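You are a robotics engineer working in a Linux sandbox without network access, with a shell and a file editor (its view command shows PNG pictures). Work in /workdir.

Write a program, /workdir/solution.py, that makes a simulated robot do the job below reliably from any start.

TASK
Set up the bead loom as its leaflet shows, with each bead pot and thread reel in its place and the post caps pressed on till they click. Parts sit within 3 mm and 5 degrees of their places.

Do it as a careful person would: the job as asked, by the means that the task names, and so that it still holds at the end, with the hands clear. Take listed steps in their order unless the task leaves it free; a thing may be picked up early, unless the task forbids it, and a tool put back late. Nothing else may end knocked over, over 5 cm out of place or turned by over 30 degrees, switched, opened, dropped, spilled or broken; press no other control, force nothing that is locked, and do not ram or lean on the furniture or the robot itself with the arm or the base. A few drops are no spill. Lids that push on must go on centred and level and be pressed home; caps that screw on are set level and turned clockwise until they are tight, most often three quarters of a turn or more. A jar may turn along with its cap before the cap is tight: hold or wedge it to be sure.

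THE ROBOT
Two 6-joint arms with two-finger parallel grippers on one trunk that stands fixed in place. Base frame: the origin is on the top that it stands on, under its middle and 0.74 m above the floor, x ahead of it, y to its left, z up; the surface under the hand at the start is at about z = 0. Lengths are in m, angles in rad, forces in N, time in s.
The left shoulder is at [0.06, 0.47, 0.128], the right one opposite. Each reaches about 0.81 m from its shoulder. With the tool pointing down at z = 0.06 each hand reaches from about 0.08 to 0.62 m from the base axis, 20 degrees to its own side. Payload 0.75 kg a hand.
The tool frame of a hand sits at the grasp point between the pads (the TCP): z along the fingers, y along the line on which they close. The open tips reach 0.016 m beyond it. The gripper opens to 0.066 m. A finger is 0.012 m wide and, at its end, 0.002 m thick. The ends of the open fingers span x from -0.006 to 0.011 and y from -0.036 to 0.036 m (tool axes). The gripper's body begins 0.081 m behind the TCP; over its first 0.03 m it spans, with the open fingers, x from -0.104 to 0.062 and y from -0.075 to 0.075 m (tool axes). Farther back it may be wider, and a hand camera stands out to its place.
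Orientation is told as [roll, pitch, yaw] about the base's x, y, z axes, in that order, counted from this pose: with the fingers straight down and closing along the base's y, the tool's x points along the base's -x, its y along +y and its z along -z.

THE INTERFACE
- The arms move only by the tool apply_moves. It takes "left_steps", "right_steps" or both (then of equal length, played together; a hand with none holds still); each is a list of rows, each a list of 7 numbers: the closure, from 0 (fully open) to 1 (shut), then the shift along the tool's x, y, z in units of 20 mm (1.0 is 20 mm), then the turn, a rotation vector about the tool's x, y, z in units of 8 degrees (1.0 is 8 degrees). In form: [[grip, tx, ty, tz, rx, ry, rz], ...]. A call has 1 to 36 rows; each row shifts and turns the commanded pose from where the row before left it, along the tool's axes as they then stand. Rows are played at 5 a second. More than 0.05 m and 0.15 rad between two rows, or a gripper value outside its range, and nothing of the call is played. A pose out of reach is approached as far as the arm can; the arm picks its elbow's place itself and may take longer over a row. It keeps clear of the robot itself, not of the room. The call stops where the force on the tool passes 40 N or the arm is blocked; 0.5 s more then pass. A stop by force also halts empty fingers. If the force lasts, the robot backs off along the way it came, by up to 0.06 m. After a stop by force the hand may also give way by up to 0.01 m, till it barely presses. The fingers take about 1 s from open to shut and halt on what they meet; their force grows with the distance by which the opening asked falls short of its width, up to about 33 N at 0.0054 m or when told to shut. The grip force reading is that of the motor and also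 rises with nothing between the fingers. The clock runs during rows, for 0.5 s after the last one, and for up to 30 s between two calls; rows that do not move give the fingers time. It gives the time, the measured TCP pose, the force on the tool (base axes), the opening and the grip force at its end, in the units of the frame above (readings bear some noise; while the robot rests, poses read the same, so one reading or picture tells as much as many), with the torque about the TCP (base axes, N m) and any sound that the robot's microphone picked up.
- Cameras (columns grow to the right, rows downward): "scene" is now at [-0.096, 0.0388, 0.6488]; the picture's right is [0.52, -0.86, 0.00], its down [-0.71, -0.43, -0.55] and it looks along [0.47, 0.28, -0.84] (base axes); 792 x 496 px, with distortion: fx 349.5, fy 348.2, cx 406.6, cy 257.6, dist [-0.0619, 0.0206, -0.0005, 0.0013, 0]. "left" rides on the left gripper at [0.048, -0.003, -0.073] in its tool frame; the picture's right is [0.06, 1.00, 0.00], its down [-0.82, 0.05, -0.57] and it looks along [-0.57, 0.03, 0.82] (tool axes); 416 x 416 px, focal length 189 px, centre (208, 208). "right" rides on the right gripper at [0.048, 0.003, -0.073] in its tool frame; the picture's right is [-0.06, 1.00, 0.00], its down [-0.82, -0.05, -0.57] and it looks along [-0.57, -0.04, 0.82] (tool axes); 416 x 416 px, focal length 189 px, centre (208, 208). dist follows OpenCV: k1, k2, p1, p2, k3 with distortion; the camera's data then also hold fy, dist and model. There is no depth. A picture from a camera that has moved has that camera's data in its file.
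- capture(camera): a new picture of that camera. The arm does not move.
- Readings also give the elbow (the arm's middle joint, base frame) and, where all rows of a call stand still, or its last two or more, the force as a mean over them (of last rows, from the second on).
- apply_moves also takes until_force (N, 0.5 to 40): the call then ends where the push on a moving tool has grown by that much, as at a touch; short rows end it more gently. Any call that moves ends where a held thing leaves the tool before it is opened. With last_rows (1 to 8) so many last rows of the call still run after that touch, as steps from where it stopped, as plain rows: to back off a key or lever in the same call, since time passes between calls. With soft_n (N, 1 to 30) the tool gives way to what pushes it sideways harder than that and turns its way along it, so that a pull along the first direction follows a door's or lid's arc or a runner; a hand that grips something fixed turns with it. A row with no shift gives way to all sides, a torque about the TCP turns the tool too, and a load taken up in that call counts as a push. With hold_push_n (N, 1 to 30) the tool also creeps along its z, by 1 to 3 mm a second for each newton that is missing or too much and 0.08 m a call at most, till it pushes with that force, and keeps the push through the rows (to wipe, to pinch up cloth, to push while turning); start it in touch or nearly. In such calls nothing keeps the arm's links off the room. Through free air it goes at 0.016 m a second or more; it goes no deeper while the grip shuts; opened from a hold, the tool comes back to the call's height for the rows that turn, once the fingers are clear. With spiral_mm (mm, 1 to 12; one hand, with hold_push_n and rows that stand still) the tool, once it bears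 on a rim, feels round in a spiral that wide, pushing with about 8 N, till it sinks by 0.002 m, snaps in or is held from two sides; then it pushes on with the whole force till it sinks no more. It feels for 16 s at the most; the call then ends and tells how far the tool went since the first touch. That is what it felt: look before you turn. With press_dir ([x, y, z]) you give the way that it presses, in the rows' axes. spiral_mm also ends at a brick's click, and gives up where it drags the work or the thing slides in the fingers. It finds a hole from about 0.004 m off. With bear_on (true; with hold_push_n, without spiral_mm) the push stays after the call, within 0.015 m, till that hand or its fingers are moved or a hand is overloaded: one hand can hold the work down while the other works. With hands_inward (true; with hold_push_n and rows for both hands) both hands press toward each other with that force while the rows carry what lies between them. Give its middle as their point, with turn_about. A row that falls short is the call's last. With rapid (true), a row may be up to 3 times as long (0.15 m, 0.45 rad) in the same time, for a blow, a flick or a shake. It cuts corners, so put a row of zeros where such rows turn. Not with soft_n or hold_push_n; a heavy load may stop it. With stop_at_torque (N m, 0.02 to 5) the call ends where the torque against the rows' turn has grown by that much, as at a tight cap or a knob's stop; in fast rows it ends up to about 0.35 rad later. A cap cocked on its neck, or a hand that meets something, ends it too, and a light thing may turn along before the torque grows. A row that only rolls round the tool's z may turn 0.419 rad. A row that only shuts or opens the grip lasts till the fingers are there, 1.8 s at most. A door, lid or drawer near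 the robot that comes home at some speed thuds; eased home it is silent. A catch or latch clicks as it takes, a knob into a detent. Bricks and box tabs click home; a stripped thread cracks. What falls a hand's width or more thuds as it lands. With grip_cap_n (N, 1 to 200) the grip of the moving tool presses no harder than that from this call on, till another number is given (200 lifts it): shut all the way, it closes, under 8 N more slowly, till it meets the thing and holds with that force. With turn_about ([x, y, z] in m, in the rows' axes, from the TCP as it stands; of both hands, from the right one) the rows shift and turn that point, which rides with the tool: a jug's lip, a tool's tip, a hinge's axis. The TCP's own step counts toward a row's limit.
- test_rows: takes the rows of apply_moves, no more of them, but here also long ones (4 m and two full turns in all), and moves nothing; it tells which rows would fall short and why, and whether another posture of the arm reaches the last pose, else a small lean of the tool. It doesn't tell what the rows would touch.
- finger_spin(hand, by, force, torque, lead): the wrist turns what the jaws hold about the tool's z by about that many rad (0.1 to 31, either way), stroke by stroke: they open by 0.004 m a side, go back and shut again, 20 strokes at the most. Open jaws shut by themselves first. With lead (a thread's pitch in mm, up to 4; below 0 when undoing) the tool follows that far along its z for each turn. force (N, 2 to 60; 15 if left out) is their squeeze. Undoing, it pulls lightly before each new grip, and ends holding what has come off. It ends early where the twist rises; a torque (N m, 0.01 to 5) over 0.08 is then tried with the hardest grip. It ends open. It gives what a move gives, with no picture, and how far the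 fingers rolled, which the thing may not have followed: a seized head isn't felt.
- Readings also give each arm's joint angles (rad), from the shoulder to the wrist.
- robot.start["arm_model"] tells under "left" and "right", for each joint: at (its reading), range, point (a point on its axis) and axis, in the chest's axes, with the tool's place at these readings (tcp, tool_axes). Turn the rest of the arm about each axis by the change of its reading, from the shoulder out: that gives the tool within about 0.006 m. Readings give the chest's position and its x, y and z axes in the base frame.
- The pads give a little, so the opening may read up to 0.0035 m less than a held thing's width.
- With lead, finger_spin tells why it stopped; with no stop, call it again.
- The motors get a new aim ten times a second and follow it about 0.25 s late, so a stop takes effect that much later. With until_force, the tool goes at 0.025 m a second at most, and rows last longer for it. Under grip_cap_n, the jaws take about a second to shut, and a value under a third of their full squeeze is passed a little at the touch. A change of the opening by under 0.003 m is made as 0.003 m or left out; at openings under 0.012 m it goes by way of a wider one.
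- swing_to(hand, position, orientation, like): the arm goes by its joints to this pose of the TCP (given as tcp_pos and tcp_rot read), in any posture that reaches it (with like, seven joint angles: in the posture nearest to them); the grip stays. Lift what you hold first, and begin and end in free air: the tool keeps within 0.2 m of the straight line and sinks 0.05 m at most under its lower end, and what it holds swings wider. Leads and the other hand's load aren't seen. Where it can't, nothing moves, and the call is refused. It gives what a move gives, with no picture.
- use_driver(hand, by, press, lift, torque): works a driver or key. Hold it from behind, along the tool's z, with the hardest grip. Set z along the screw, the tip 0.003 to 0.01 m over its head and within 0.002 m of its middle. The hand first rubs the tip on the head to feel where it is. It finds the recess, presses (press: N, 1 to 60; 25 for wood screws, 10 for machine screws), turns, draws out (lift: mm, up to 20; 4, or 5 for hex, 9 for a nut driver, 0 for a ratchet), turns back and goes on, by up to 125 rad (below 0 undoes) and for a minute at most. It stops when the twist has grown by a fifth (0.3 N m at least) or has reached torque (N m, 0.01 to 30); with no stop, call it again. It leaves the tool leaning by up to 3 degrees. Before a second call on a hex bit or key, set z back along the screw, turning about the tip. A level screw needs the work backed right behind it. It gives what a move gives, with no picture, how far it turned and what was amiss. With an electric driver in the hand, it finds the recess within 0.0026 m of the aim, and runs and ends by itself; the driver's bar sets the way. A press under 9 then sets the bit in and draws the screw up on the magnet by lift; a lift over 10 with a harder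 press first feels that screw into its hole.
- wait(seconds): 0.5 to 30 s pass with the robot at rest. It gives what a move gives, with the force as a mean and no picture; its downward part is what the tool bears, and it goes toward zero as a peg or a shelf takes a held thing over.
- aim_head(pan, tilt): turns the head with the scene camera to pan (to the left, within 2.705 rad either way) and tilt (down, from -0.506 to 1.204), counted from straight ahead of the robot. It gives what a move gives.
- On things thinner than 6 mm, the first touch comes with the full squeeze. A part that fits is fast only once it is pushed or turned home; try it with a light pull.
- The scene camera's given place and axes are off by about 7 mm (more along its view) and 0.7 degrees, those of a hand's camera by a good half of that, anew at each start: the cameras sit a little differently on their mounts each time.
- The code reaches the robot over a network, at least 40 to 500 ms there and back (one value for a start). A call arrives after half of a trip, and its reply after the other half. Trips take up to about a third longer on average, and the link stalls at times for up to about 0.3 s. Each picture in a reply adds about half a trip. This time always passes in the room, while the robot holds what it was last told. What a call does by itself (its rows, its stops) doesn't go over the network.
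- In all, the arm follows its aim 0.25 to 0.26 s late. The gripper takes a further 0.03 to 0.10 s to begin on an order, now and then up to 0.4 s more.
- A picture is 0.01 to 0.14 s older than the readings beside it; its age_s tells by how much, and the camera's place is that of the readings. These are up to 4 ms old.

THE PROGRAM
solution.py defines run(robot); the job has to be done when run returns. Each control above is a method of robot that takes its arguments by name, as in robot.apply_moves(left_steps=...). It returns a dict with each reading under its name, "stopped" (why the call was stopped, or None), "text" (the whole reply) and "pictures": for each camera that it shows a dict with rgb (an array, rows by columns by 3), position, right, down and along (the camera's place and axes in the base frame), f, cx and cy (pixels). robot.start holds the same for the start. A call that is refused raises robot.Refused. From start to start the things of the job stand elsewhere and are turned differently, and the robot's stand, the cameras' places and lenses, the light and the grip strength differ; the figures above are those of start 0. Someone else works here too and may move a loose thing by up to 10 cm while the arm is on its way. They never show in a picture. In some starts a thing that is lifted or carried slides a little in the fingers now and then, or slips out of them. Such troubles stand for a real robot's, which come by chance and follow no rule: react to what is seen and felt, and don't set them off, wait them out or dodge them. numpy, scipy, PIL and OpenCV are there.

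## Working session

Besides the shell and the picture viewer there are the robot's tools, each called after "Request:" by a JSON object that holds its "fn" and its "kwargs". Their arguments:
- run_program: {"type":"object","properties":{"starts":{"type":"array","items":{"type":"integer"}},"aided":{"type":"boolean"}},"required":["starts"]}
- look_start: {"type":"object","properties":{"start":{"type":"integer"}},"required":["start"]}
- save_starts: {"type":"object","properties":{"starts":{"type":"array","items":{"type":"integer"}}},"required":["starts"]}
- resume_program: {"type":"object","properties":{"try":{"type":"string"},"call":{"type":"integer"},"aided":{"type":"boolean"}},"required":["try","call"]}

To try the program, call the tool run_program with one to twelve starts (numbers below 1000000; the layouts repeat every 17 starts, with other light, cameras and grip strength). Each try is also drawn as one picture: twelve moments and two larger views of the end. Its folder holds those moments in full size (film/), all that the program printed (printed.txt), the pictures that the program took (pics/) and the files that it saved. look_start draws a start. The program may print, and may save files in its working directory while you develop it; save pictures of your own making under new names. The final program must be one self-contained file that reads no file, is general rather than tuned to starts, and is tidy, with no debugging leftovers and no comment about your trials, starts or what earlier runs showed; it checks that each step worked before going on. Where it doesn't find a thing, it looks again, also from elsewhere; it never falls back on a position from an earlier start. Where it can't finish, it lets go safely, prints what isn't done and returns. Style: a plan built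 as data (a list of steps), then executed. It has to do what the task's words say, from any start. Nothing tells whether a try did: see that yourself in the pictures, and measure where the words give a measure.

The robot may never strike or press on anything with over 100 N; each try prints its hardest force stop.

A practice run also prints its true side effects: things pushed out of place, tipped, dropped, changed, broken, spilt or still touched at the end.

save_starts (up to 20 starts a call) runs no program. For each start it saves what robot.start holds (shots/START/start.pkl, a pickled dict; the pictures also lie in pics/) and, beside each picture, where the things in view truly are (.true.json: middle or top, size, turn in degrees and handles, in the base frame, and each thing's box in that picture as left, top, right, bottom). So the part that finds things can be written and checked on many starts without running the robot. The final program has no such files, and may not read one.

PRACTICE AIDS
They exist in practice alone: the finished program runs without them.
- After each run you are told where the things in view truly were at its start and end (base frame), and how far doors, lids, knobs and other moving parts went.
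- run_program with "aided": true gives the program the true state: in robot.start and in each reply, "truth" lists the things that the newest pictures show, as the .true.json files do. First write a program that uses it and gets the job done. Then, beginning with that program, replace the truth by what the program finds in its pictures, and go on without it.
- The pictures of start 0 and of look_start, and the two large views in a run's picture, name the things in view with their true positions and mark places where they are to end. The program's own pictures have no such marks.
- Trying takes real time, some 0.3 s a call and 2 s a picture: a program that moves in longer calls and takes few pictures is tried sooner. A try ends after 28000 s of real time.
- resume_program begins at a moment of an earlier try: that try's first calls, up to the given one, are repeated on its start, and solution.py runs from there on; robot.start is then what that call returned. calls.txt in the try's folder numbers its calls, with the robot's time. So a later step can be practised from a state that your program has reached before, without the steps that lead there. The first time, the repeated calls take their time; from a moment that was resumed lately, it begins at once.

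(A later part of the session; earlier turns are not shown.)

```bash
cd /workdir && cat src/f_room.py; cat dev/t39.py; cat dev/hooks.py
```

```text
# ---------------------------------------------------------------- what stands in the way

CARRY_HEIGHT = 0.125
TOUCH_COST = 30.0       # of a hold in which the hand would touch something


@functools.lru_cache(maxsize=None)
def hand_points(opening_mm):
    """Points on the gripper in the tool frame, and the extra room that each should be given."""
    points = []
    for side, finger in zip(BOTH, fingers(opening_mm * MM)):
        corners = finger.corners.reshape(2, 4, 3)
        rim = np.concatenate([corners, (corners + np.roll(corners, 1, 1)) / 2], 1)
        points += [rim[0] * share + rim[1] * (1 - share) for share in np.linspace(0, 1, 8)]
        points.append(np.array([(x, side * (opening_mm / 2 + y), -55) for x in (-25, 0, 29) for y in (6, 22, 40)]) * MM)
    count = sum(map(len, points))
    points.append(np.array([(x, y, -81) for x in np.linspace(-104, 62, 11) for y in np.linspace(-75, 75, 11)]) * MM)
    points.append(np.array([(x, y, z) for x, z in ((35, -70), (66, -64), (75, -85)) for y in (-22, 0, 22)]) * MM)
    points.append(np.array([(x, y, z) for x in (-104, -20, 62) for y in (-75, 0, 75) for z in (-115, -150)]) * MM)
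    points = np.vstack(points)
    return points, np.where(np.arange(len(points)) < count, 0, 0.005)


def headroom(tool, opening):
    """How far the hand could sink before it came too near the table."""
    points, extra = hand_points(round(min(opening, WIDEST) / MM))
    return (points @ tool[2, :3] - 1.5 * extra).min() + tool[2, 3] - 0.0015


@dataclass
class Block:
    """An obstacle: a box, or an upright cylinder where it is round."""
    pose: np.ndarray
    half: tuple
    round: bool = False

    @staticmethod
    def around(body):
        if body.kind is LEAFLET:
            slope = np.arctan2(*LEAFLET.half[[0, 2]])
            return [Block(body.pose @ frame(about_y(slope)) @ upright(0.02, 0), (0.02, LEAFLET.half[1], length(LEAFLET.half[[0, 2]])))]
        if body.kind.shape in ("loom", "comb", "roller"):
            return [Block(body.pose @ frame(None, solid.middle), np.ptp(solid.corners, axis=0) / 2, bool(solid.hollows))
                    for solid in body.solids]
        return [Block(body.pose, body.kind.half, body.kind.round)]


class Obstacles:
    def __init__(self, blocks):
        self.poses = np.array([block.pose for block in blocks])
        self.halves = np.array([block.half for block in blocks])
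        self.round = np.array([block.round for block in blocks])

    def gaps(self, points, extra=0.0):
        """For each obstacle nearby, its distance from the nearest of the points; below zero where they are inside."""
        middle = points.mean(0)
        near = (np.linalg.norm(self.poses[:, :3, 3] - middle, axis=1) - np.linalg.norm(self.halves, axis=1)
                < np.linalg.norm(points - middle, axis=1).max() + 0.05)
        local = (points - self.poses[near, None, :3, 3]) @ self.poses[near, :3, :3]
        beyond, circular = np.abs(local) - self.halves[near, None], self.round[near]
        beyond[circular, :, 0] = np.linalg.norm(local[circular, :, :2], axis=2) - self.halves[near][circular, :1]
        beyond[circular, :, 1] = -1
        distance = np.linalg.norm(np.maximum(beyond, 0), axis=2) + np.minimum(beyond.max(2), 0)
        return np.r_[(distance - extra).min(1), 0.05]

    def widest_opening(self, tool, width):
        """How far the fingers can open round a part and stay as clear of other things as of the part."""
        def room(opening):
            points, extra = hand_points(round(opening / MM))
            return min(self.gaps(carry(tool, points[extra == 0])).min(), (opening - width) / 2)
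        return max(np.arange(WIDEST, width + 0.007, -0.003), key=room, default=WIDEST)

    def crowding(self, tool, opening, floor=0.0):
        """A cost that grows as the hand comes close to things, and steeply where it would touch them."""
        if headroom(tool, opening) < floor:
            return np.inf
        points, extra = hand_points(round(min(opening, WIDEST) / MM))
        gaps = self.gaps(carry(tool, points), extra)
        return float(2 * (np.maximum(1 - gaps / 0.014, 0) ** 2).sum() + (TOUCH_COST - 3000 * (gaps[gaps < 0.001] - 0.001)).sum())


def fixed_blocks(arms):
    """The walls, the head's pole and the arms' stands."""
    back, side = WORK_AREA[1, 0], arms[0].wall
    blocks = [Block(upright(back + 0.1, 0, 0.3), (0.1, 1, 0.3)), Block(upright(0.3, side + 0.1, 0.3), (1, 0.1, 0.3)),
              Block(upright(0, 0, 0.01), (0.05, 0.05, 0.01), True), Block(frame(about_y(-0.2)), (0.027, 0.027, 0.5), True)]
    for arm in arms:
        x, y, _ = arm.chain.shoulder
        blocks += [Block(upright(x, y, 0.043), (0.117, 0.117, 0.043), True), Block(upright(x, y, 0.09), (0.075, 0.075, 0.09), True)]
    return blocks


def find_wall(finder):
    """The y at which the table's colour ends to the left, or None where the view doesn't show it."""
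    view, lines = finder.view, np.arange(0.5, 0.8, 0.004)
    pixels = view.project(np.array([[(x, y, 0) for x in np.arange(0.18, 0.66, 0.01)] for y in lines]))
    warmth = cv2.remap(finder.tones[..., 1] + finder.tones[..., 2], np.float32(pixels), None, cv2.INTER_LINEAR)
    shown = view.shows(pixels)
    both = shown[4:] & shown[:-4]
    drops = [np.median(row[marks]) if marks.sum() > 8 else 0 for row, marks in zip(warmth[:-4] - warmth[4:], both)]
    return np.average(lines[2:-2], weights=np.greater(drops, 0.6 * max(drops))) if max(drops) > 0.08 else None


def mask_robot(view, arms):
    """Hides the robot's own links in a view from the head."""
    eye = view.pose[:3, 3]
    links = [((0, 0, 0), (0, 0, 0), 0.052), ((0, 0, 0), (-0.09, 0, 0.45), 0.028)]
    for arm in arms:
        shoulder, elbow, wrist, tool = arm.chain.joints(arm.chain.angles(arm.reading))
        foot, palm = shoulder * [1, 1, 0], tool[:3, 3] - 0.1 * tool[:3, 2]
        links += [(foot, foot, 0.105), (foot, shoulder, 0.07), (shoulder, elbow, 0.045), (elbow, wrist, 0.05),
                  (wrist, palm, 0.05), (palm, palm, 0.11), (palm, tool[:3, 3], 0.05)]
    for start, end, radius in links:
        for middle in np.linspace(start, end, 12):
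            if (middle - eye) @ view.pose[:3, 2] > radius + 0.05:
                rim = np.c_[disc(2 * radius, sides=16), np.zeros(16)]
                rim = np.vstack([rim, rim[:, [0, 2, 1]], rim[:, [2, 0, 1]]]) if middle[2] > 0 else rim
                cv2.fillConvexPoly(view.hidden, cv2.convexHull(np.int32(view.project(middle + rim))), 1)


def unknown_blocks(finder, known, wall):
    """Columns for whatever a view shows on the table besides the known things."""
    view, (low, high) = finder.view, WORK_AREA
    explained = view.hidden.copy()
    for solid, body in ((solid, body) for body in known for solid in body.solids):
        cv2.fillConvexPoly(explained, cv2.convexHull(np.int32(view.project(carry(body.pose, solid.corners)))), 1)
    strange = (finder.paint_map("table") < 0.25) & (cv2.dilate(explained, np.ones((11, 11), np.uint8)) == 0)
    strange = cv2.dilate(cv2.morphologyEx(np.uint8(strange), cv2.MORPH_OPEN, np.ones((2, 2), np.uint8)), np.ones((3, 3), np.uint8))
    spots, levels = np.mgrid[0:high[0] - 0.05:0.005, low[1]:wall - 0.04:0.005].reshape(2, -1).T, np.arange(0, 0.11, 0.005)
    columns = view.project(np.c_[spots, np.zeros(len(spots))][:, None] + np.outer(levels, UP)).astype(np.float32)
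    heights = np.concatenate([np.cumprod(cv2.remap(strange, rows, None, cv2.INTER_NEAREST), 1).sum(1) * 0.005
                              for rows in np.array_split(columns, 4)])
    tallest = {}
    for spot, height in zip(spots[heights > 0.012], heights[heights > 0.012]):
        key = tuple(np.round(spot / 0.015))
        tallest[key] = max(tallest.get(key, 0), height)
    return [Block(upright(x * 0.015, y * 0.015, height / 2), (0.006, 0.006, height / 2)) for (x, y), height in tallest.items()]


# ---------------------------------------------------------------- choosing grips

GRIP_POINT = np.array([0.0025, 0, 0.009])       # where the fingers bear on what they hold, in the tool frame
FINGERTIP = np.array([0.0028, 0, 0.0157])
# For each upright shape, the best first: the axis that the fingers close along, the width there, and the spot where they bear,
# as offsets from its middle across that axis and upward; all in mm.
GRIPS = {
    "pot": [("y", 36, 0, 4), ("y", 36, 0, 7)],
    "reel": [("y", 29, 0, 2)],
    "comb": [("x", 21.5, across, 7) for across in (0, -36, 36)],
    "post": [(*side, across, 5) for across in (0, -7, 7) for side in (("y", 21.5), ("x", 25.6))],
    "roller": [("x", 20, 0, -0.8), ("x", 20, 0, 3), ("x", 6.8, -46, 1), ("x", 6.8, 46, 1)],
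    "cap": [("y", 29.5, 0, 2.5), ("x", 33.5, 0, 2.5)],
    "peg": [("y", 11, 0, 3.5), ("x", 11, 0, 3.5)],
}
CLOSING = {"y": np.eye(3), "x": about_z(np.pi / 2)}
AXES = np.vstack([np.eye(3), -np.eye(3)])
LEANS = np.radians([0, 12, -12, 24, -24, 36, -36, 48, -48])
TURNING_LEANS = np.radians([0, 24, -24, 42, -42, 48, -48])
ROLLS = (0.0, 0.22, -0.22, 0.44, -0.44, 0.66, -0.66)


@dataclass
class Grip:
    kind: Kind
    axes: np.ndarray    # in the part's frame: across the grip, along its closing line, and upward
    width: float
    place: np.ndarray   # where the fingers bear, in these axes
    lean: float         # about the closing line
    cost: float
    floor = 0.0         # the height that the hand has to stay above

    @staticmethod
    def all_for(kind, pose):
        """The grips on a part that lies as at the pose."""
        up, table = AXES[(AXES @ pose[2, :3]).argmax()], GRIPS[kind.shape]
        if not kind.turns_from(up):
            return [Grip(kind, CLOSING[axis], width * MM, np.array([across, 0, height]) * MM, lean, 1.5 * ((across, height) != table[0][2:]))
                    for axis, width, across, height in table for lean in LEANS]
        lines = [line for line in AXES if not line @ up and np.abs(line) @ kind.size < WIDEST_PART and not (kind.round and line[2])]
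        return [Grip(kind, np.c_[np.cross(line, up), line, up], 2 * np.abs(line) @ kind.half, np.array([np.sign(lean), 0, 1]) * 0.0025, lean, 0)
                for line in lines for lean in TURNING_LEANS]

    @property
    def rise(self):
        return np.abs(self.axes[:, 2]) @ self.kind.half

    @property
    def depth(self):
        """How far the part reaches in between the fingers."""
        return self.rise - self.place[2] + (FINGERTIP - GRIP_POINT)[2]

    @property
    def rolls(self):
        """The hand may take a part rolled towards one finger if the part is tall enough to swing into line."""
        return ROLLS if self.rise > 0.025 else ROLLS[:1]

    def span(self, roll=0.0):
        """The opening that the part takes up."""
        return self.width * np.cos(roll) + self.depth * np.sin(abs(roll))

    def tool(self, roll=0.0):
        """The tool's pose in the part's frame."""
        rotation, pivot = about_y(self.lean) @ TOOL_DOWN, self.rise - self.depth / 2
        straight = frame(rotation, self.place - pivot * UP - rotation @ GRIP_POINT)
        return frame(self.axes) @ frame(turn([roll, 0, 0]), pivot * UP) @ straight

    def suits(self, rest):
        """Whether it can put the part on the table rolled by `rest` from upright, which must not be a step back."""
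        kind = self.kind
        tools = (pose @ self.tool() for pose in like_poses(kind, kind.standing(0, 0, 0, rest)))
        return kind.turns_from(rest[2]) <= kind.turns_from(self.axes[:, 2]) and any(
            tool[2, 2] < -0.55 and headroom(tool, self.width + 0.012) > self.floor for tool in tools)


@dataclass
class Load(Grip):
    """The grip on a part that is in the hand, with the part's pose in the tool frame as it was last seen."""
    pose: np.ndarray
    askew: bool = False
    floor = -0.005      # it has to be put down even if it has slid up between the fingers

    def tool(self, roll=0.0):
        return inverse(self.pose)

    def body(self, tool):
        return Body(self.kind, tool @ self.pose)


class Poke(Grip):
    """The shut fingers with their lowest point on the middle of the part's top."""

    def __init__(self, kind, lean):
        super().__init__(kind, np.eye(3), 0.0, kind.half * UP, lean, 0.0)

    def tool(self, roll=0.0):
        rotation = about_y(self.lean) @ TOOL_DOWN
        return frame(rotation, self.place - rotation @ (FINGERTIP - [0.0045 * np.sign(self.lean), 0, 0]))


@dataclass
class Hold:
    """One way to have a part in the hand at some pose."""
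    cost: float
    arm: Arm = None
    grip: Grip = None
    part: np.ndarray = None         # the part's pose, turned into the one of its like poses that the grip refers to
    roll: float = 0.0

    @property
    def tool(self):
        return self.part @ self.grip.tool(self.roll)


def like_poses(kind, pose):
    """The poses in which the part fills the same space the same way up."""
    if kind.shape == "roller":
        level = upright(*pose[:3, 3], np.arctan2(-pose[0, 1], pose[1, 1]))
        return [level @ frame(about_z(yaw) @ about_y(roll)) for yaw in (0, np.pi) for roll in np.linspace(-0.6, 0.6, 9)]
    return turns_of(pose, np.pi / 10 if kind.round else kind.period)


def turns_of(pose, step):
    return [pose @ frame(about_z(yaw)) for yaw in np.arange(0, 2 * np.pi - 0.01, step)]


def lift_of(body):
    """The way up from where a part is to where it is carried."""
    return max(CARRY_HEIGHT - body.at[2] + body.rise, 0.04) * UP


def backed(tool, height=CARRY_HEIGHT + 0.016):
    """The tool's pose drawn back along the fingers till it is at the height."""
    return shifted(tool, tool[:3, 2] * max(height - tool[2, 3], 0) / tool[2, 2])


def best_hold(arm, grip, poses, obstacles, rolls=ROLLS[:1], failed=()):
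    """The cheapest way for the arm to have the grip on a part at one of the poses; it shuns tool poses that have failed."""
    holds = []
    for roll in rolls:
        local = grip.tool(roll)
        for pose in poses:
            tool = pose @ local
            margin = arm.margin(tool) if tool[2, 2] < -0.4 else 0
            if margin > 0:
                margin = min(margin, arm.margin(shifted(tool, lift_of(Body(grip.kind, pose)))), arm.margin(backed(tool)))
                cost = (1.2 * max(1 - margin / 0.25, 0) ** 2 + np.abs(arm.chain.angles(tool)) @ [0, 0, 0, 0.6, 0, 0.08]
                        + 2 * np.arccos(min(-tool[2, 2], 1)) ** 2 + (2 + 10 * abs(roll)) * (roll != 0) + grip.cost
                        + sum(2.0 for other in failed if length(difference(tool, other) * [15, 15, 15, 1, 1, 1]) < 0.4))
                if margin > 0:
                    holds.append(Hold(cost, arm, grip, pose, roll))
    best = Hold(np.inf)
    for hold in sorted(holds, key=lambda hold: hold.cost):
        if hold.cost < best.cost:
            floor = min(hold.part[2, 3] - Body(grip.kind, hold.part).rise, 0) + grip.floor
            hold.cost += obstacles.crowding(hold.tool, grip.span(hold.roll) + 0.012, floor)
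            best = min(best, hold, key=lambda hold: hold.cost)
    return best
# planner on fallen parts
exec(open('/workdir/dev/t11.py').read().split("if __name__")[0])
rng=np.random.default_rng(int(sys.argv[1]))
for n in map(int,sys.argv[2:]):
    job=bench_of(n); b=job.bench; P=job.planner
    for step in PLAN:
        parts=[p for p in b.loose if p.kind is step.kind]
        if not parts: continue
        part=parts[0]; k=part.kind
        if k.shape!='roller' and rng.random()<0.5:
            t=time.process_time()
            while True:
                pose=k.standing(*(part.at[:2]+rng.normal(0,0.05,2)),rng.uniform(0,6.3),k.rests[rng.integers(1,len(k.rests))] if k.shape!='comb' else k.rests[1])
                if b.is_free(Body(k,pose),part,0.002) and Obstacles(fixed_blocks(b.arms)+b.clutter).gaps(Body(k,pose).filling(1)).min()>0: break
            part.pose=pose; out=['%d %s at %s tilt %.0f:'%(n,k.shape,mm(part.at),np.degrees(lean_of(pose)))]
            for _ in range(6):
                m=P.first_move(step,[part])
                if isinstance(m,Drag): out.append('DRAG'); break
                if not np.isfinite(m.cost): out.append('NO WAY'); break
                out.append('[%s%s l%.0f w%.0f %.0f/%.0f/%.0f>%s]'%('ASIDE ' if m.part is not part else '',m.pick.arm.side[0],np.degrees(m.pick.grip.lean),m.pick.grip.width*1000,m.pick.cost,m.put.cost,m.onward,'%.0f'%np.degrees(lean_of(m.stop)) if m.onward else 'home'))
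                if not m.onward: break
                m.part.pose=m.stop
            print(*out,'cpu %.0f'%(time.process_time()-t),flush=True)
        b.loose.remove(part); b.done.append(step)
# development logging; exec'd at the top of the dev build
import os, pickle, time as _time
_LOG={'file':None,'n':0,'robot':None,'job':None,'calls':[], 'truth':None}
def mm(v):
    v=np.asarray(v,float); return '['+' '.join('%.1f'%(x*1000) for x in v[:3])+(' | '+' '.join('%.1f'%np.degrees(x) for x in v[3:]) if len(v)>3 else '')+']'
def log(*a):
    if _LOG['robot'] is None: return
    if _LOG['file'] is None: _LOG['file']=open('log.txt','w')
    r=_LOG['robot']; print('%4d c%d'%(r.clock,r.count),*a,file=_LOG['file'],flush=True)
class Logged:
    def __init__(s,robot):
        s._r=robot; s.start=robot.start; s.Refused=robot.Refused; s.clock=0; s.count=0; _LOG['robot']=s; s.dump=open('calls.pkl','wb')
        pickle.dump({k:v for k,v in robot.start.items() if k!='pictures'},s.dump)
    def __getattr__(s,name):
        def call(**k):
            s.count+=1
            r=getattr(s._r,name)(**k); s.clock=r.get('clock',s.clock)
            _LOG['now']=r.get('truth')
            if name=='capture': _LOG['truth']=r.get('truth')
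            job=_LOG['job']
            pickle.dump((name,k,{a:b for a,b in r.items() if a not in('pictures',)},[a.aim.copy() for a in job.bench.arms] if job else None),s.dump); s.dump.flush()
            odd={a:b for a,b in r.items() if a=='heard' or 'reach' in a or 'leant' in a}
            if odd or r.get('stopped') and 'as was asked' not in r['stopped']: log('!!',name,(r.get('stopped') or '')[:110],odd)
            return r
        return call
def watch(job): _LOG['job']=job
def _overlay(view,bodies,others,zoom):
    im=view.rgb.copy(); edge=cv2.morphologyEx(view.hidden,cv2.MORPH_GRADIENT,np.ones((2,2),np.uint8))>0; im[edge]=(0,0,255)
    im=cv2.resize(im,None,fx=zoom,fy=zoom,interpolation=cv2.INTER_CUBIC)
    o=Outline(view,bodies,others,3.0)
    if len(o.points):
        px=o.pixels(view.pose,[b.pose for b in bodies]); off,q=o.match(px,2)
        for p,f,k in zip(px,off,q):
            cv2.circle(im,tuple(np.rint(((p+0.5)*zoom-0.5)*4).astype(int).tolist()),3,(0,255,0) if k>0.3 and abs(f)<1 else (255,0,255),-1,cv2.LINE_AA,2)
    return im
def _truth_error(b):
    T=[t for t in _LOG['truth'] or [] if b.kind.shape in t['name'] and ('cap' in t['name'])==(b.kind.shape=='cap')]
    if not T: return ''
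    t=min(T,key=lambda t:length(np.array(t['centre'])[:2]-b.at[:2])); d=b.at-np.array(t['centre'])
    if b.kind is LOOM: d[2]=0
    return '%s err %s %.1f'%(b.kind.name,mm(d),0 if b.kind.round else np.degrees(wrapped(yaw_of(b.pose)-np.radians(t['yaw']),np.pi)))
def _save(tag,view,bodies,others,im):
    os.makedirs('v',exist_ok=True); _LOG['n']+=1; name='%03d_%s'%(_LOG['n'],tag)
    cv2.imwrite('v/%s.jpg'%name,im[:,:,::-1],[cv2.IMWRITE_JPEG_QUALITY,85])
    job=_LOG['job']
    pickle.dump(dict(png=cv2.imencode('.png',view.rgb)[1],hidden=cv2.imencode('.png',view.hidden)[1],pose=view.pose,told=view.told_pose,focal=view.focal,centre=view.centre,dist=view.dist,
        bodies=[(b.kind.name,b.pose) for b in bodies],others=[(b.kind.name,b.pose) for b in others],truth=_LOG['truth'],state=job.bench.calibration.state.copy(),
        tool=job.active.pose if job.active else None,width=job.active.width if job.active else None),open('v/%s.pkl'%name,'wb'))
    return name
def log_view(tag,view,bodies,others,text):
    if _LOG['robot'] is None: return
    name=_save(tag,view,bodies,others,_overlay(view,bodies,others,1.5))
    log(name,text,'; '.join(_truth_error(b) for b in bodies[:1]+[b for b in bodies[1:2] if b.kind is LOOM]))
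def log_survey(bench,view,wanted):
    if _LOG['robot'] is None: return
    im=_overlay(view,bench.things(),[],1.5)
    for k in bench.clutter: cv2.line(im,*[tuple(np.int32(1.5*view.project(k.pose[:3,3]+a*k.half[2]*UP)).tolist()) for a in BOTH],(255,255,0))
    log(_save('survey',view,bench.things(),[],im),'missing',[k.name for k in wanted],'leaflets',len(bench.leaflets),'merits',' '.join('%s:%.2f'%(p.kind.shape,getattr(p,'merit',0)) for p in bench.loose[-4:]),'cpu %.0f'%_time.process_time())
    if _LOG['truth']: log('   ','; '.join(_truth_error(b) for b in bench.things()[:1]+bench.loose[:3]))
def log_move(step,m,load=None):
    if isinstance(m,Drag): log('==',step,'DRAG',m.pick.arm.side,mm(m.pick.part[:3,3]),mm(m.pull))
    elif not m.pick.arm or not m.put.arm: log('==',step,'NO WAY',mm(m.part.at))
    elif load: log('-- put','RELAY at %s'%mm(m.put.part[:3,3]) if m.onward else 'final','cost %.1f'%m.put.cost)
    else: log('==',step,m.part.kind.name if m.part.kind is not step.kind else '','ASKEW' if m.part.askew else '','RELAY to %s'%mm(m.put.part[:3,3]) if m.onward else 'final',m.pick.arm.side,'from',mm(m.part.at),'width %.0f'%(1000*m.pick.grip.width),'place',mm(m.pick.grip.place),'tilt %.0f>%.0f'%(np.degrees(lean_of(m.pick.part)),np.degrees(lean_of(m.put.part))),'lean %.0f roll %.2f cost %.1f %.1f %.1f'%(np.degrees(m.pick.grip.lean),m.pick.roll,m.pick.cost,m.put.cost,m.onward),'cpu %.0f'%_time.process_time())
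def truth_near(pose):
    T=[t for t in _LOG.get('now') or [] if length(np.array(t['centre'])-pose[:3,3])<0.02]
    return ' '.join('%s %s yaw %.0f z %s'%(t['name'].split()[-1],t['centre'],t['yaw'],t['foot_top_z']) for t in T)
def log_crash():
    import traceback; log('CRASH',traceback.format_exc()); print('CRASH',traceback.format_exc().splitlines()[-1])
def log_end():
    job=_LOG['job']; log('END done',len(job.bench.done),'clicked',len(job.clicked),'cpu %.0f'%_time.process_time())

def checkpoint(job,step):
    """dev: state for resume_program"""
    if _LOG['robot'] is None: return
    b=job.bench; os.makedirs('cp',exist_ok=True)
    def body(p): return (p.kind.name,p.pose,p.guessed)
    d=dict(belief=b.calibration.belief,done=[job.plan.index(s) for s in b.done],clicked=[job.plan.index(s) for s in job.clicked],loose=[body(p) for p in b.loose],leaflets=[p.pose for p in b.leaflets],
        clutter=[(k.pose,k.half) for k in b.clutter],head=b.head,active=job.active and job.active.side,load=b.load and dict(vars(b.load),kind=b.load.kind.name),
        arms=[{k:getattr(a,k) for k in('aim','wish','aim_known','heading','closure','told_mount','bias','wall','sounds')} for a in b.arms],start={k:v for k,v in _LOG['robot'].start.items() if k!='pictures'})
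    pickle.dump(d,open('cp/%04d.pkl'%_LOG['robot'].count,'wb'))
def restore(robot,path):
    d=pickle.load(open(path,'rb')); now=robot.start
    pic=dict(rgb=np.zeros((4,4,3),np.uint8),f=1,cx=1,cy=1,right=[1,0,0],down=[0,1,0],along=[0,0,1],position=[0,0,0])
    robot.start=dict(d['start'],pictures=dict(left=pic,right=pic)); job=Job(robot,PLAN); b=job.bench; watch(job)
    robot.count=int(os.path.basename(path)[:4])
    b.calibration.belief=d['belief']; b.done=[PLAN[i] for i in d['done']]; job.clicked=[PLAN[i] for i in d['clicked']]
    b.loose=[Body(KINDS[k],p,a) for k,p,a in d['loose']]; b.leaflets=[Body(LEAFLET,p) for p in d['leaflets']]; b.clutter=[Block(*k) for k in d['clutter']]
    b.head=d['head']; b.loom_found=job.ready=True
    if d['load']: b.load=Load(**dict(d['load'],kind=KINDS[d['load']['kind']]))
    for a,s in zip(b.arms,d['arms']):
        a.__dict__.update(s); a.reply=now
        if a.side==d['active']: job.active=a
    return job
```

```bash
cd /workdir && cat src/e_arm.py; cat dev/t11.py
```

```text
# ---------------------------------------------------------------- the robot

SIDES = ("left", "right")
TOOL_DOWN = np.diag([-1.0, 1.0, -1.0])
WIDEST = 0.066
NEAREST_WALL = 0.58     # the y that the room's left wall is taken to have until it has been seen
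BIAS_STEP = np.array([0.003, 0.003, 0.004, 0.01, 0.01, 0.01])
ROW_SHIFT, ROW_TURN, ROWS_A_CALL = 0.02, np.radians(8), 36


class Setback(Exception):
    """Something did not go as planned; the step may be tried again."""


def about_y(angle):
    return turn([0, angle, 0])


def about_z(angle):
    return turn([0, 0, angle])


class Chain:
    """An arm's kinematics. Its angles: waist, upper arm (from upright), elbow's bend, forearm roll, wrist pitch, tool roll."""
    WAIST_INWARD, WAIST_OUTWARD = 1.3, 0.6

    def __init__(self, start, side):
        model = start["arm_model"][side]
        points = np.array([*model["point"], model["tcp"]])[[1, 3, 5, 7]]
        self.shoulder = points[0] + start["chest position"]
        self.upper, self.fore, self.hand = np.linalg.norm(np.diff(points, axis=0), axis=1)
        waist = sorted(np.sign(self.shoulder[1]) * np.array([-self.WAIST_INWARD, self.WAIST_OUTWARD]))
        self.limits = np.array([waist, (-1.2, 1.33), (0.42, 2.75), (-1.4, 1.4), (0.25, 2.1), (-2.93, 2.93)])

    def angles(self, pose):
        x, y, z = pose[:3, 3] - self.hand * pose[:3, 2] - self.shoulder
        cosine = (x * x + y * y + z * z - self.upper ** 2 - self.fore ** 2) / (2 * self.upper * self.fore)
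        waist, bend = math.atan2(y, x), math.acos(max(-1.0, min(1.0, cosine)))
        upper = math.atan2(math.hypot(x, y), z) - math.atan2(self.fore * math.sin(bend), self.upper + self.fore * math.cos(bend))
        wrist = (about_z(waist) @ about_y(upper + bend)).T @ pose[:3, :3]
        return np.array([waist, upper, bend, math.atan2(wrist[1, 2], wrist[0, 2]),
                         math.acos(max(-1.0, min(1.0, wrist[2, 2]))), math.atan2(wrist[2, 1], -wrist[2, 0])])

    def joints(self, angles):
        """The places of the shoulder, the elbow and the wrist, and the tool's pose."""
        waist, upper, bend, roll, pitch, spin = angles
        forearm = about_z(waist) @ about_y(upper + bend)
        elbow = self.shoulder + self.upper * (about_z(waist) @ about_y(upper))[:, 2]
        wrist = elbow + self.fore * forearm[:, 2]
        tool = forearm @ about_z(roll) @ about_y(pitch) @ about_z(spin)
        return self.shoulder, elbow, wrist, frame(tool, wrist + self.hand * tool[:, 2])

    def pose(self, angles):
        return self.joints(angles)[3]

    def leftmost(self, angles):
        """The greatest y that the wrist or the upper arm comes to; the latter runs 0.2 rad behind the line to the elbow."""
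        waist, upper, bend = angles[:3]
        corner = self.upper * math.sin(upper - 0.2) * math.sin(waist) + 0.068 * math.cos(waist) + 0.015 * abs(math.sin(waist))
        wrist = (self.upper * math.sin(upper) + self.fore * math.sin(upper + bend)) * math.sin(waist) + 0.05
        return self.shoulder[1] + max(corner, wrist)


class Calibration:
    """A Kalman filter over what the readings leave unknown: joint offsets, flex, camera mounts and the loom's pose."""
    ARM = {"offsets": [0.025] * 5 + [0.05], "mount": [0.004] * 3 + [0.005] * 3, "flex": [0.0007] * 3 + [0.003] * 3}

    def __init__(self):
        spreads = {(side, name): spread for side in SIDES for name, spread in self.ARM.items()}
        spreads.update(scene=[0.005, 0.005, 0.01, 0.009, 0.009, 0.009], loom=[0.02, 0.02, 0.05])
        ends = np.cumsum([len(spread) for spread in spreads.values()])
        self.slots = {name: slice(end - len(spread), end) for (name, spread), end in zip(spreads.items(), ends)}
        self.first = np.concatenate(list(spreads.values())) ** 2
        self.state, self.spread = np.zeros(len(self.first)), np.diag(self.first)

    def __getitem__(self, name):
        return self.state[self.slots[name]]

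    @property
    def belief(self):
        return self.state.copy(), self.spread.copy()

    @belief.setter
    def belief(self, belief):
        self.state, self.spread = (part.copy() for part in belief)

    def loom_pose(self):
        return LOOM.standing(*self["loom"])

    def fade(self, name, kept):
        """Keeps only a share of what is known of some unknowns."""
        slot = self.slots[name]
        self.spread[slot] *= kept
        self.spread[:, slot] *= kept
        self.spread[slot, slot] += np.diag(self.first[slot]) * (1 - kept ** 2)
        if name != "loom":
            self.state[slot] *= kept

    def loosen(self, name, spreads):
        """Allows for a change in some unknowns."""
        self.spread[self.slots[name], self.slots[name]] += np.diag(np.square(spreads))

    def learn(self, view, bodies, others, predict):
        """Takes a view in, and tells how much of the bodies' outline it bears out.

        `predict` gives the camera's pose and that of the first body, which carries the rest."""
        state, (camera, pose) = self.state, predict()
        slopes = []
        for step in np.eye(len(state)) * 1e-5:
            self.state = state + step
            slopes.append(np.r_[difference(predict()[0], camera), difference(predict()[1], pose)] / 1e-5)
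        slope = np.array(slopes).T
        prior = slope @ self.spread @ slope.T + np.eye(12) * 1e-10
        riders = [inverse(bodies[0].pose) @ body.pose for body in bodies]

        def model(values):
            return nudged(camera, values[:6]), [nudged(pose, values[6:]) @ rider for rider in riders]
        fit = locate(view, bodies, others, model, prior, trust=0.15)
        gain = self.spread @ slope.T @ np.linalg.inv(prior)
        spread = self.spread - gain @ (prior - fit.spread) @ gain.T
        self.belief = state + gain @ fit.values, (spread + spread.T) / 2
        return fit.support @ fit.seen / max(fit.seen.sum(), 100)


class Arm:
    """Moves one arm and looks through its camera, in true poses as far as the calibration knows them."""

    def __init__(self, robot, side, calibration):
        self.robot, self.side, self.calibration = robot, side, calibration
        self.chain, self.reply = Chain(robot.start, side), robot.start
        self.aim, self.wish, self.aim_known = self.reading, self.reading, False     # as commanded, and as meant to be read
        self.heading, self.closure = np.zeros(6), 0.0
        self.told_mount = inverse(self.reading) @ View(robot.start["pictures"][side]).told_pose
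        self.bias, self.sounds, self.wall = np.zeros(6), [], NEAREST_WALL

    @property
    def reading(self):
        rotation = Rotation.from_euler("xyz", self.reply[self.side + "_tcp_rot"]).as_matrix()
        return frame(rotation @ TOOL_DOWN, self.reply[self.side + "_tcp_pos"])

    @property
    def width(self):
        return self.reply[self.side + "_width"]

    @property
    def force(self):
        return self.reply[self.side + "_contact_force"]

    @property
    def pose(self):
        return self.true_of(self.reading)

    @property
    def target(self):
        return self.true_of(self.wish)

    @property
    def mount(self):
        return nudged(self.told_mount, self.calibration[self.side, "mount"])

    def true_of(self, reading):
        pose = self.chain.pose(self.chain.angles(reading) + self.calibration[self.side, "offsets"])
        return nudged(pose, self.calibration[self.side, "flex"])

    def reading_for(self, pose):
        angles = self.chain.angles(nudged(pose, -self.calibration[self.side, "flex"]))
        return self.chain.pose(angles - self.calibration[self.side, "offsets"])

    def margin(self, pose):
        """How far the joints stay from their limits at the pose; below zero where it is out of reach."""
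        angles, limits = self.chain.angles(pose), self.chain.limits
        read = angles - self.calibration[self.side, "offsets"]
        return min((read - limits[:, 0]).min(), (limits[:, 1] - read).min(), 6 * (self.wall - self.chain.leftmost(angles)))

    def _take(self, reply):
        self.reply = reply
        self.sounds += [str(reply["heard"])] if reply.get("heard") else []
        short = any("out of reach" in name for name in reply)
        if short or reply["stopped"]:
            self._lose_aim()
        return "out of reach" if short else reply["stopped"]

    def _lose_aim(self):
        self.aim, self.wish, self.aim_known = self.reading, self.reading, False

    def _play(self, aims, may_stop=False, **options):
        rows = []
        for aim in aims:
            start, step = self.aim, difference(aim, self.aim)
            count = int(np.ceil(max(length(step[:3]) / 0.048, length(step[3:]) / 0.145, 1e-6)))
            for number in range(count):
                after = nudged(start, step * (number + 1) / count)
                row, self.aim = inverse(self.aim) @ after, after
                rows.append([float(value) for value in (self.closure, *row[:3, 3] / ROW_SHIFT, *turn_vector(row[:3, :3]) / ROW_TURN)])
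            self.calibration.fade((self.side, "flex"), np.exp(-length(step[:3]) / 0.4 - length(step[3:]) / 2.8))
        for first in range(0, len(rows), ROWS_A_CALL):
            trouble = self._take(self.robot.apply_moves(**{self.side + "_steps": rows[first:first + ROWS_A_CALL]}, **options))
            if trouble and not may_stop:
                raise Setback(f"the {self.side} arm stopped: {trouble}")
            if trouble:
                return

    def _aim_for(self, wish):
        """The command that makes up for the shoulder's and the elbow's sag, which is greater when they lift."""
        angles = self.chain.angles(wish)
        self.heading, self.wish = np.clip(self.heading + (angles - self.chain.angles(self.wish)) / 0.003, -1, 1), wish
        lever, lifting = np.sin(angles[1]), (1 - self.heading) / 2
        return self.chain.pose(angles - [0, 0.002 + 0.007 * lever + (0.025 + 0.009 * lever) * lifting[1], 0.016 * lifting[2] - 0.003, 0, 0, 0])

    def follow(self, *legs, **options):
        """Goes straight from pose to pose; a leg is a pose and the length of its rows."""
        aims = []
        for pose, pace in legs:
            start, step = self.wish, difference(self.reading_for(pose), self.wish)
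            count = int(np.ceil(max(length(step[:3]) / pace, length(step[3:]) / 0.14, 1e-6)))
            aims += [self._aim_for(nudged(start, step * (number + 1) / count)) for number in range(count)]
        self._play(aims, **options)

    def creep(self, *stages):
        """Goes slowly through the poses; after each, it aims off by as much as the joints have lagged."""
        for pose in stages:
            self.follow((nudged(pose, self.bias), 0.0035))
            log("  creep", mm(difference(self.pose, pose)), "bias", mm(self.bias))  #D
            if self.pose[2, 3] > pose[2, 3] + 0.007:
                raise Setback(f"the {self.side} hand has come down on something")
            self.bias = self.bias + 0.8 * np.clip(difference(pose, self.pose), -BIAS_STEP, BIAS_STEP)

    def press(self, newtons, way, rows=6, **options):
        """Pushes along `way` with a held force."""
        self._play([self.aim] * rows, may_stop=True, hold_push_n=newtons,
                   press_dir=[float(value) for value in self.pose[:3, :3].T @ way], **options)
        self._lose_aim()

    def touch(self, way, newtons):
        """Goes along `way` till the push has grown by so much, and gives way again."""
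        self._play([shifted(self.aim, way * share) for share in np.linspace(0, 1, 1 + int(np.ceil(length(way) / 0.002)))[1:]],
                   may_stop=True, until_force=newtons)
        self._lose_aim()

    def swing(self, reading):
        """Gives the arm an absolute command, which it goes to by its joints."""
        angles = Rotation.from_matrix(reading[:3, :3] @ TOOL_DOWN).as_euler("xyz")
        with contextlib.suppress(self.robot.Refused):
            reply = self.robot.swing_to(hand=self.side, position=reading[:3, 3].tolist(), orientation=angles.tolist(),
                                        like=list(self.reply[self.side + "_joint angles"]))
            self.aim, self.wish, self.aim_known = reading, reading, True
            self._take(reply)

    def anchor(self):
        """In free air, makes the command known again."""
        self.bias = np.zeros(6)
        if not self.aim_known:
            self._lose_aim()
            self.swing(self.reading)

    def set_opening(self, opening):
        """The opening that the next rows ask for."""
        self.closure = float(np.clip(1 - opening / WIDEST, 0, 1))

    def grip(self, opening):
        self.set_opening(opening)
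        self._play([self.aim] * 2, may_stop=True)

    def look(self, picture=None):
        """A view from the hand, with the fingers masked, and a function that tells the tool's pose in it."""
        view = View(picture or self.robot.capture(camera=self.side)["pictures"][self.side])
        reading = view.told_pose @ inverse(self.told_mount)
        view.pose = self.mount
        for side, finger in zip(BOTH, fingers(self.width)):
            root = (np.array([[29, 5.5, -48], [29, 65, -48], [29, 5.5, -64], [-26, 7, -54], [-26, 7, -72]]) * MM
                    + [0, self.width / 2, 0]) * [1, side, 1]
            mask = np.zeros_like(view.hidden)
            for corners in (np.vstack([finger.corners, root[3:]]), root):
                cv2.fillConvexPoly(mask, cv2.convexHull(np.int32(view.project(corners))), 1)
            view.hidden |= np.maximum.accumulate(mask[:, ::side], 1)[:, ::side]
        view.hidden = cv2.dilate(view.hidden, np.ones((5, 5), np.uint8))
        view.pose = self.true_of(reading) @ self.mount
        return view, lambda: self.true_of(reading)

    def learn_mount(self, picture):
        """Finds where the camera sits on the hand from the fingers' outline."""
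        view, place = View(picture), upright(0, 0, 1)
        view.hidden[235:] = 1
        hand = Body(Kind("fingers", (0, 0, 0), fingers(self.width)), place)
        before = self.calibration.belief
        if self.calibration.learn(view, [hand], [], lambda: (place @ self.mount, place)) < 0.4:
            self.calibration.belief = before
exec(open('/workdir/dev/load.py').read())
class Fake:
    Refused=KeyError
    def __init__(s,n): s.start=start_of(n)
    def aim_head(s,**k): pass
    def capture(s,camera): return s.start
def bench_of(n):
    job=Job(Fake(n),PLAN); b=job.bench; b.survey()
    for t in truth_of(n):
        o=truth_body(t)
        if o.kind is not LOOM and not any(length(o.at-p.at)<0.02 for p in b.loose) and o.kind in b.missing(): b.loose.append(o)
    return job
def why(h,b,part):
    if not h.arm: return ''
    bl=fixed_blocks(b.arms); nm=['back','wall','pole0','pole','standL','standL2','standR','standR2']+['clutter']*len(b.clutter); bl+=b.clutter
    for t in b.things(part):
        k=Block.around(t); bl+=k; nm+=[t.kind.name]*len(k)
    p,e=hand_points(round((h.grip.span(h.roll)+0.012)/MM)); p=carry(h.tool,p)
    return str([(n,round(g*1000)) for n,k in zip(nm,bl) for g in [Obstacles([k]).gaps(p,e).min()] if g<0.002][:4])
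if __name__=='__main__':
  for n in map(int,sys.argv[1:]):
    t=time.process_time(); job=bench_of(n); b=job.bench; P=job.planner; out=['missing %s'%[k.name for k in b.missing()]] if b.missing() else []
    for step in PLAN:
        for k in range(5):
            parts=[p for p in b.loose if p.kind is step.kind]
            if not parts: break
            m=P.first_move(step,parts)
            if isinstance(m,Drag):
                l=b.calibration['loom']; new=m.loom_after(l.copy(),1)
                out.append('%s%s DRAG %.1f at %s by %s -> %s'%(step.kind.shape,step.place[:2],m.pick.cost,mm(m.pick.part[:3,3]),mm(m.pull),np.round((new-l)*[1000,1000,57.3]))); l[:]=new; continue
            if not np.isfinite(m.cost): out.append('%s%s NO WAY from %s'%(step.kind.shape,step.place[:2],mm(m.part.at))); break
            if m.pick.cost>5 or m.put.cost>5 or m.pick.roll or m.part.kind is not step.kind: out.append('%s%s(%d,%d)%s %s l%.0f r%.2f s%d %.0f/%.0f/%.0f%s%s'%('ASIDE ' if m.part.kind is not step.kind else '',m.part.kind.shape,*(m.part.at[:2]*1000),' RELAY' if m.onward else '',m.pick.arm.side[0],np.degrees(m.pick.grip.lean),m.pick.roll,m.pick.grip.cost,m.pick.cost,m.put.cost,m.onward,why(m.pick,b,m.part) if m.pick.cost>30 else '',why(m.put,b,m.part) if m.put.cost>30 else ''))
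            elif m.onward: out.append('R')
            if m.onward: m.part.pose=m.stop
            else: b.loose.remove(m.part); break
        b.done.append(step)
        if step.clicks:
            h=P.poke(step); out+=['p%.0f'%np.degrees(h.grip.lean) if h.arm else 'NOPOKE']*(not h.arm or int(h.grip.lean!=0))
    print(n,'wall %.3f cpu %.0f'%(b.arms[0].wall,time.process_time()-t),'; '.join(out),flush=True)
```

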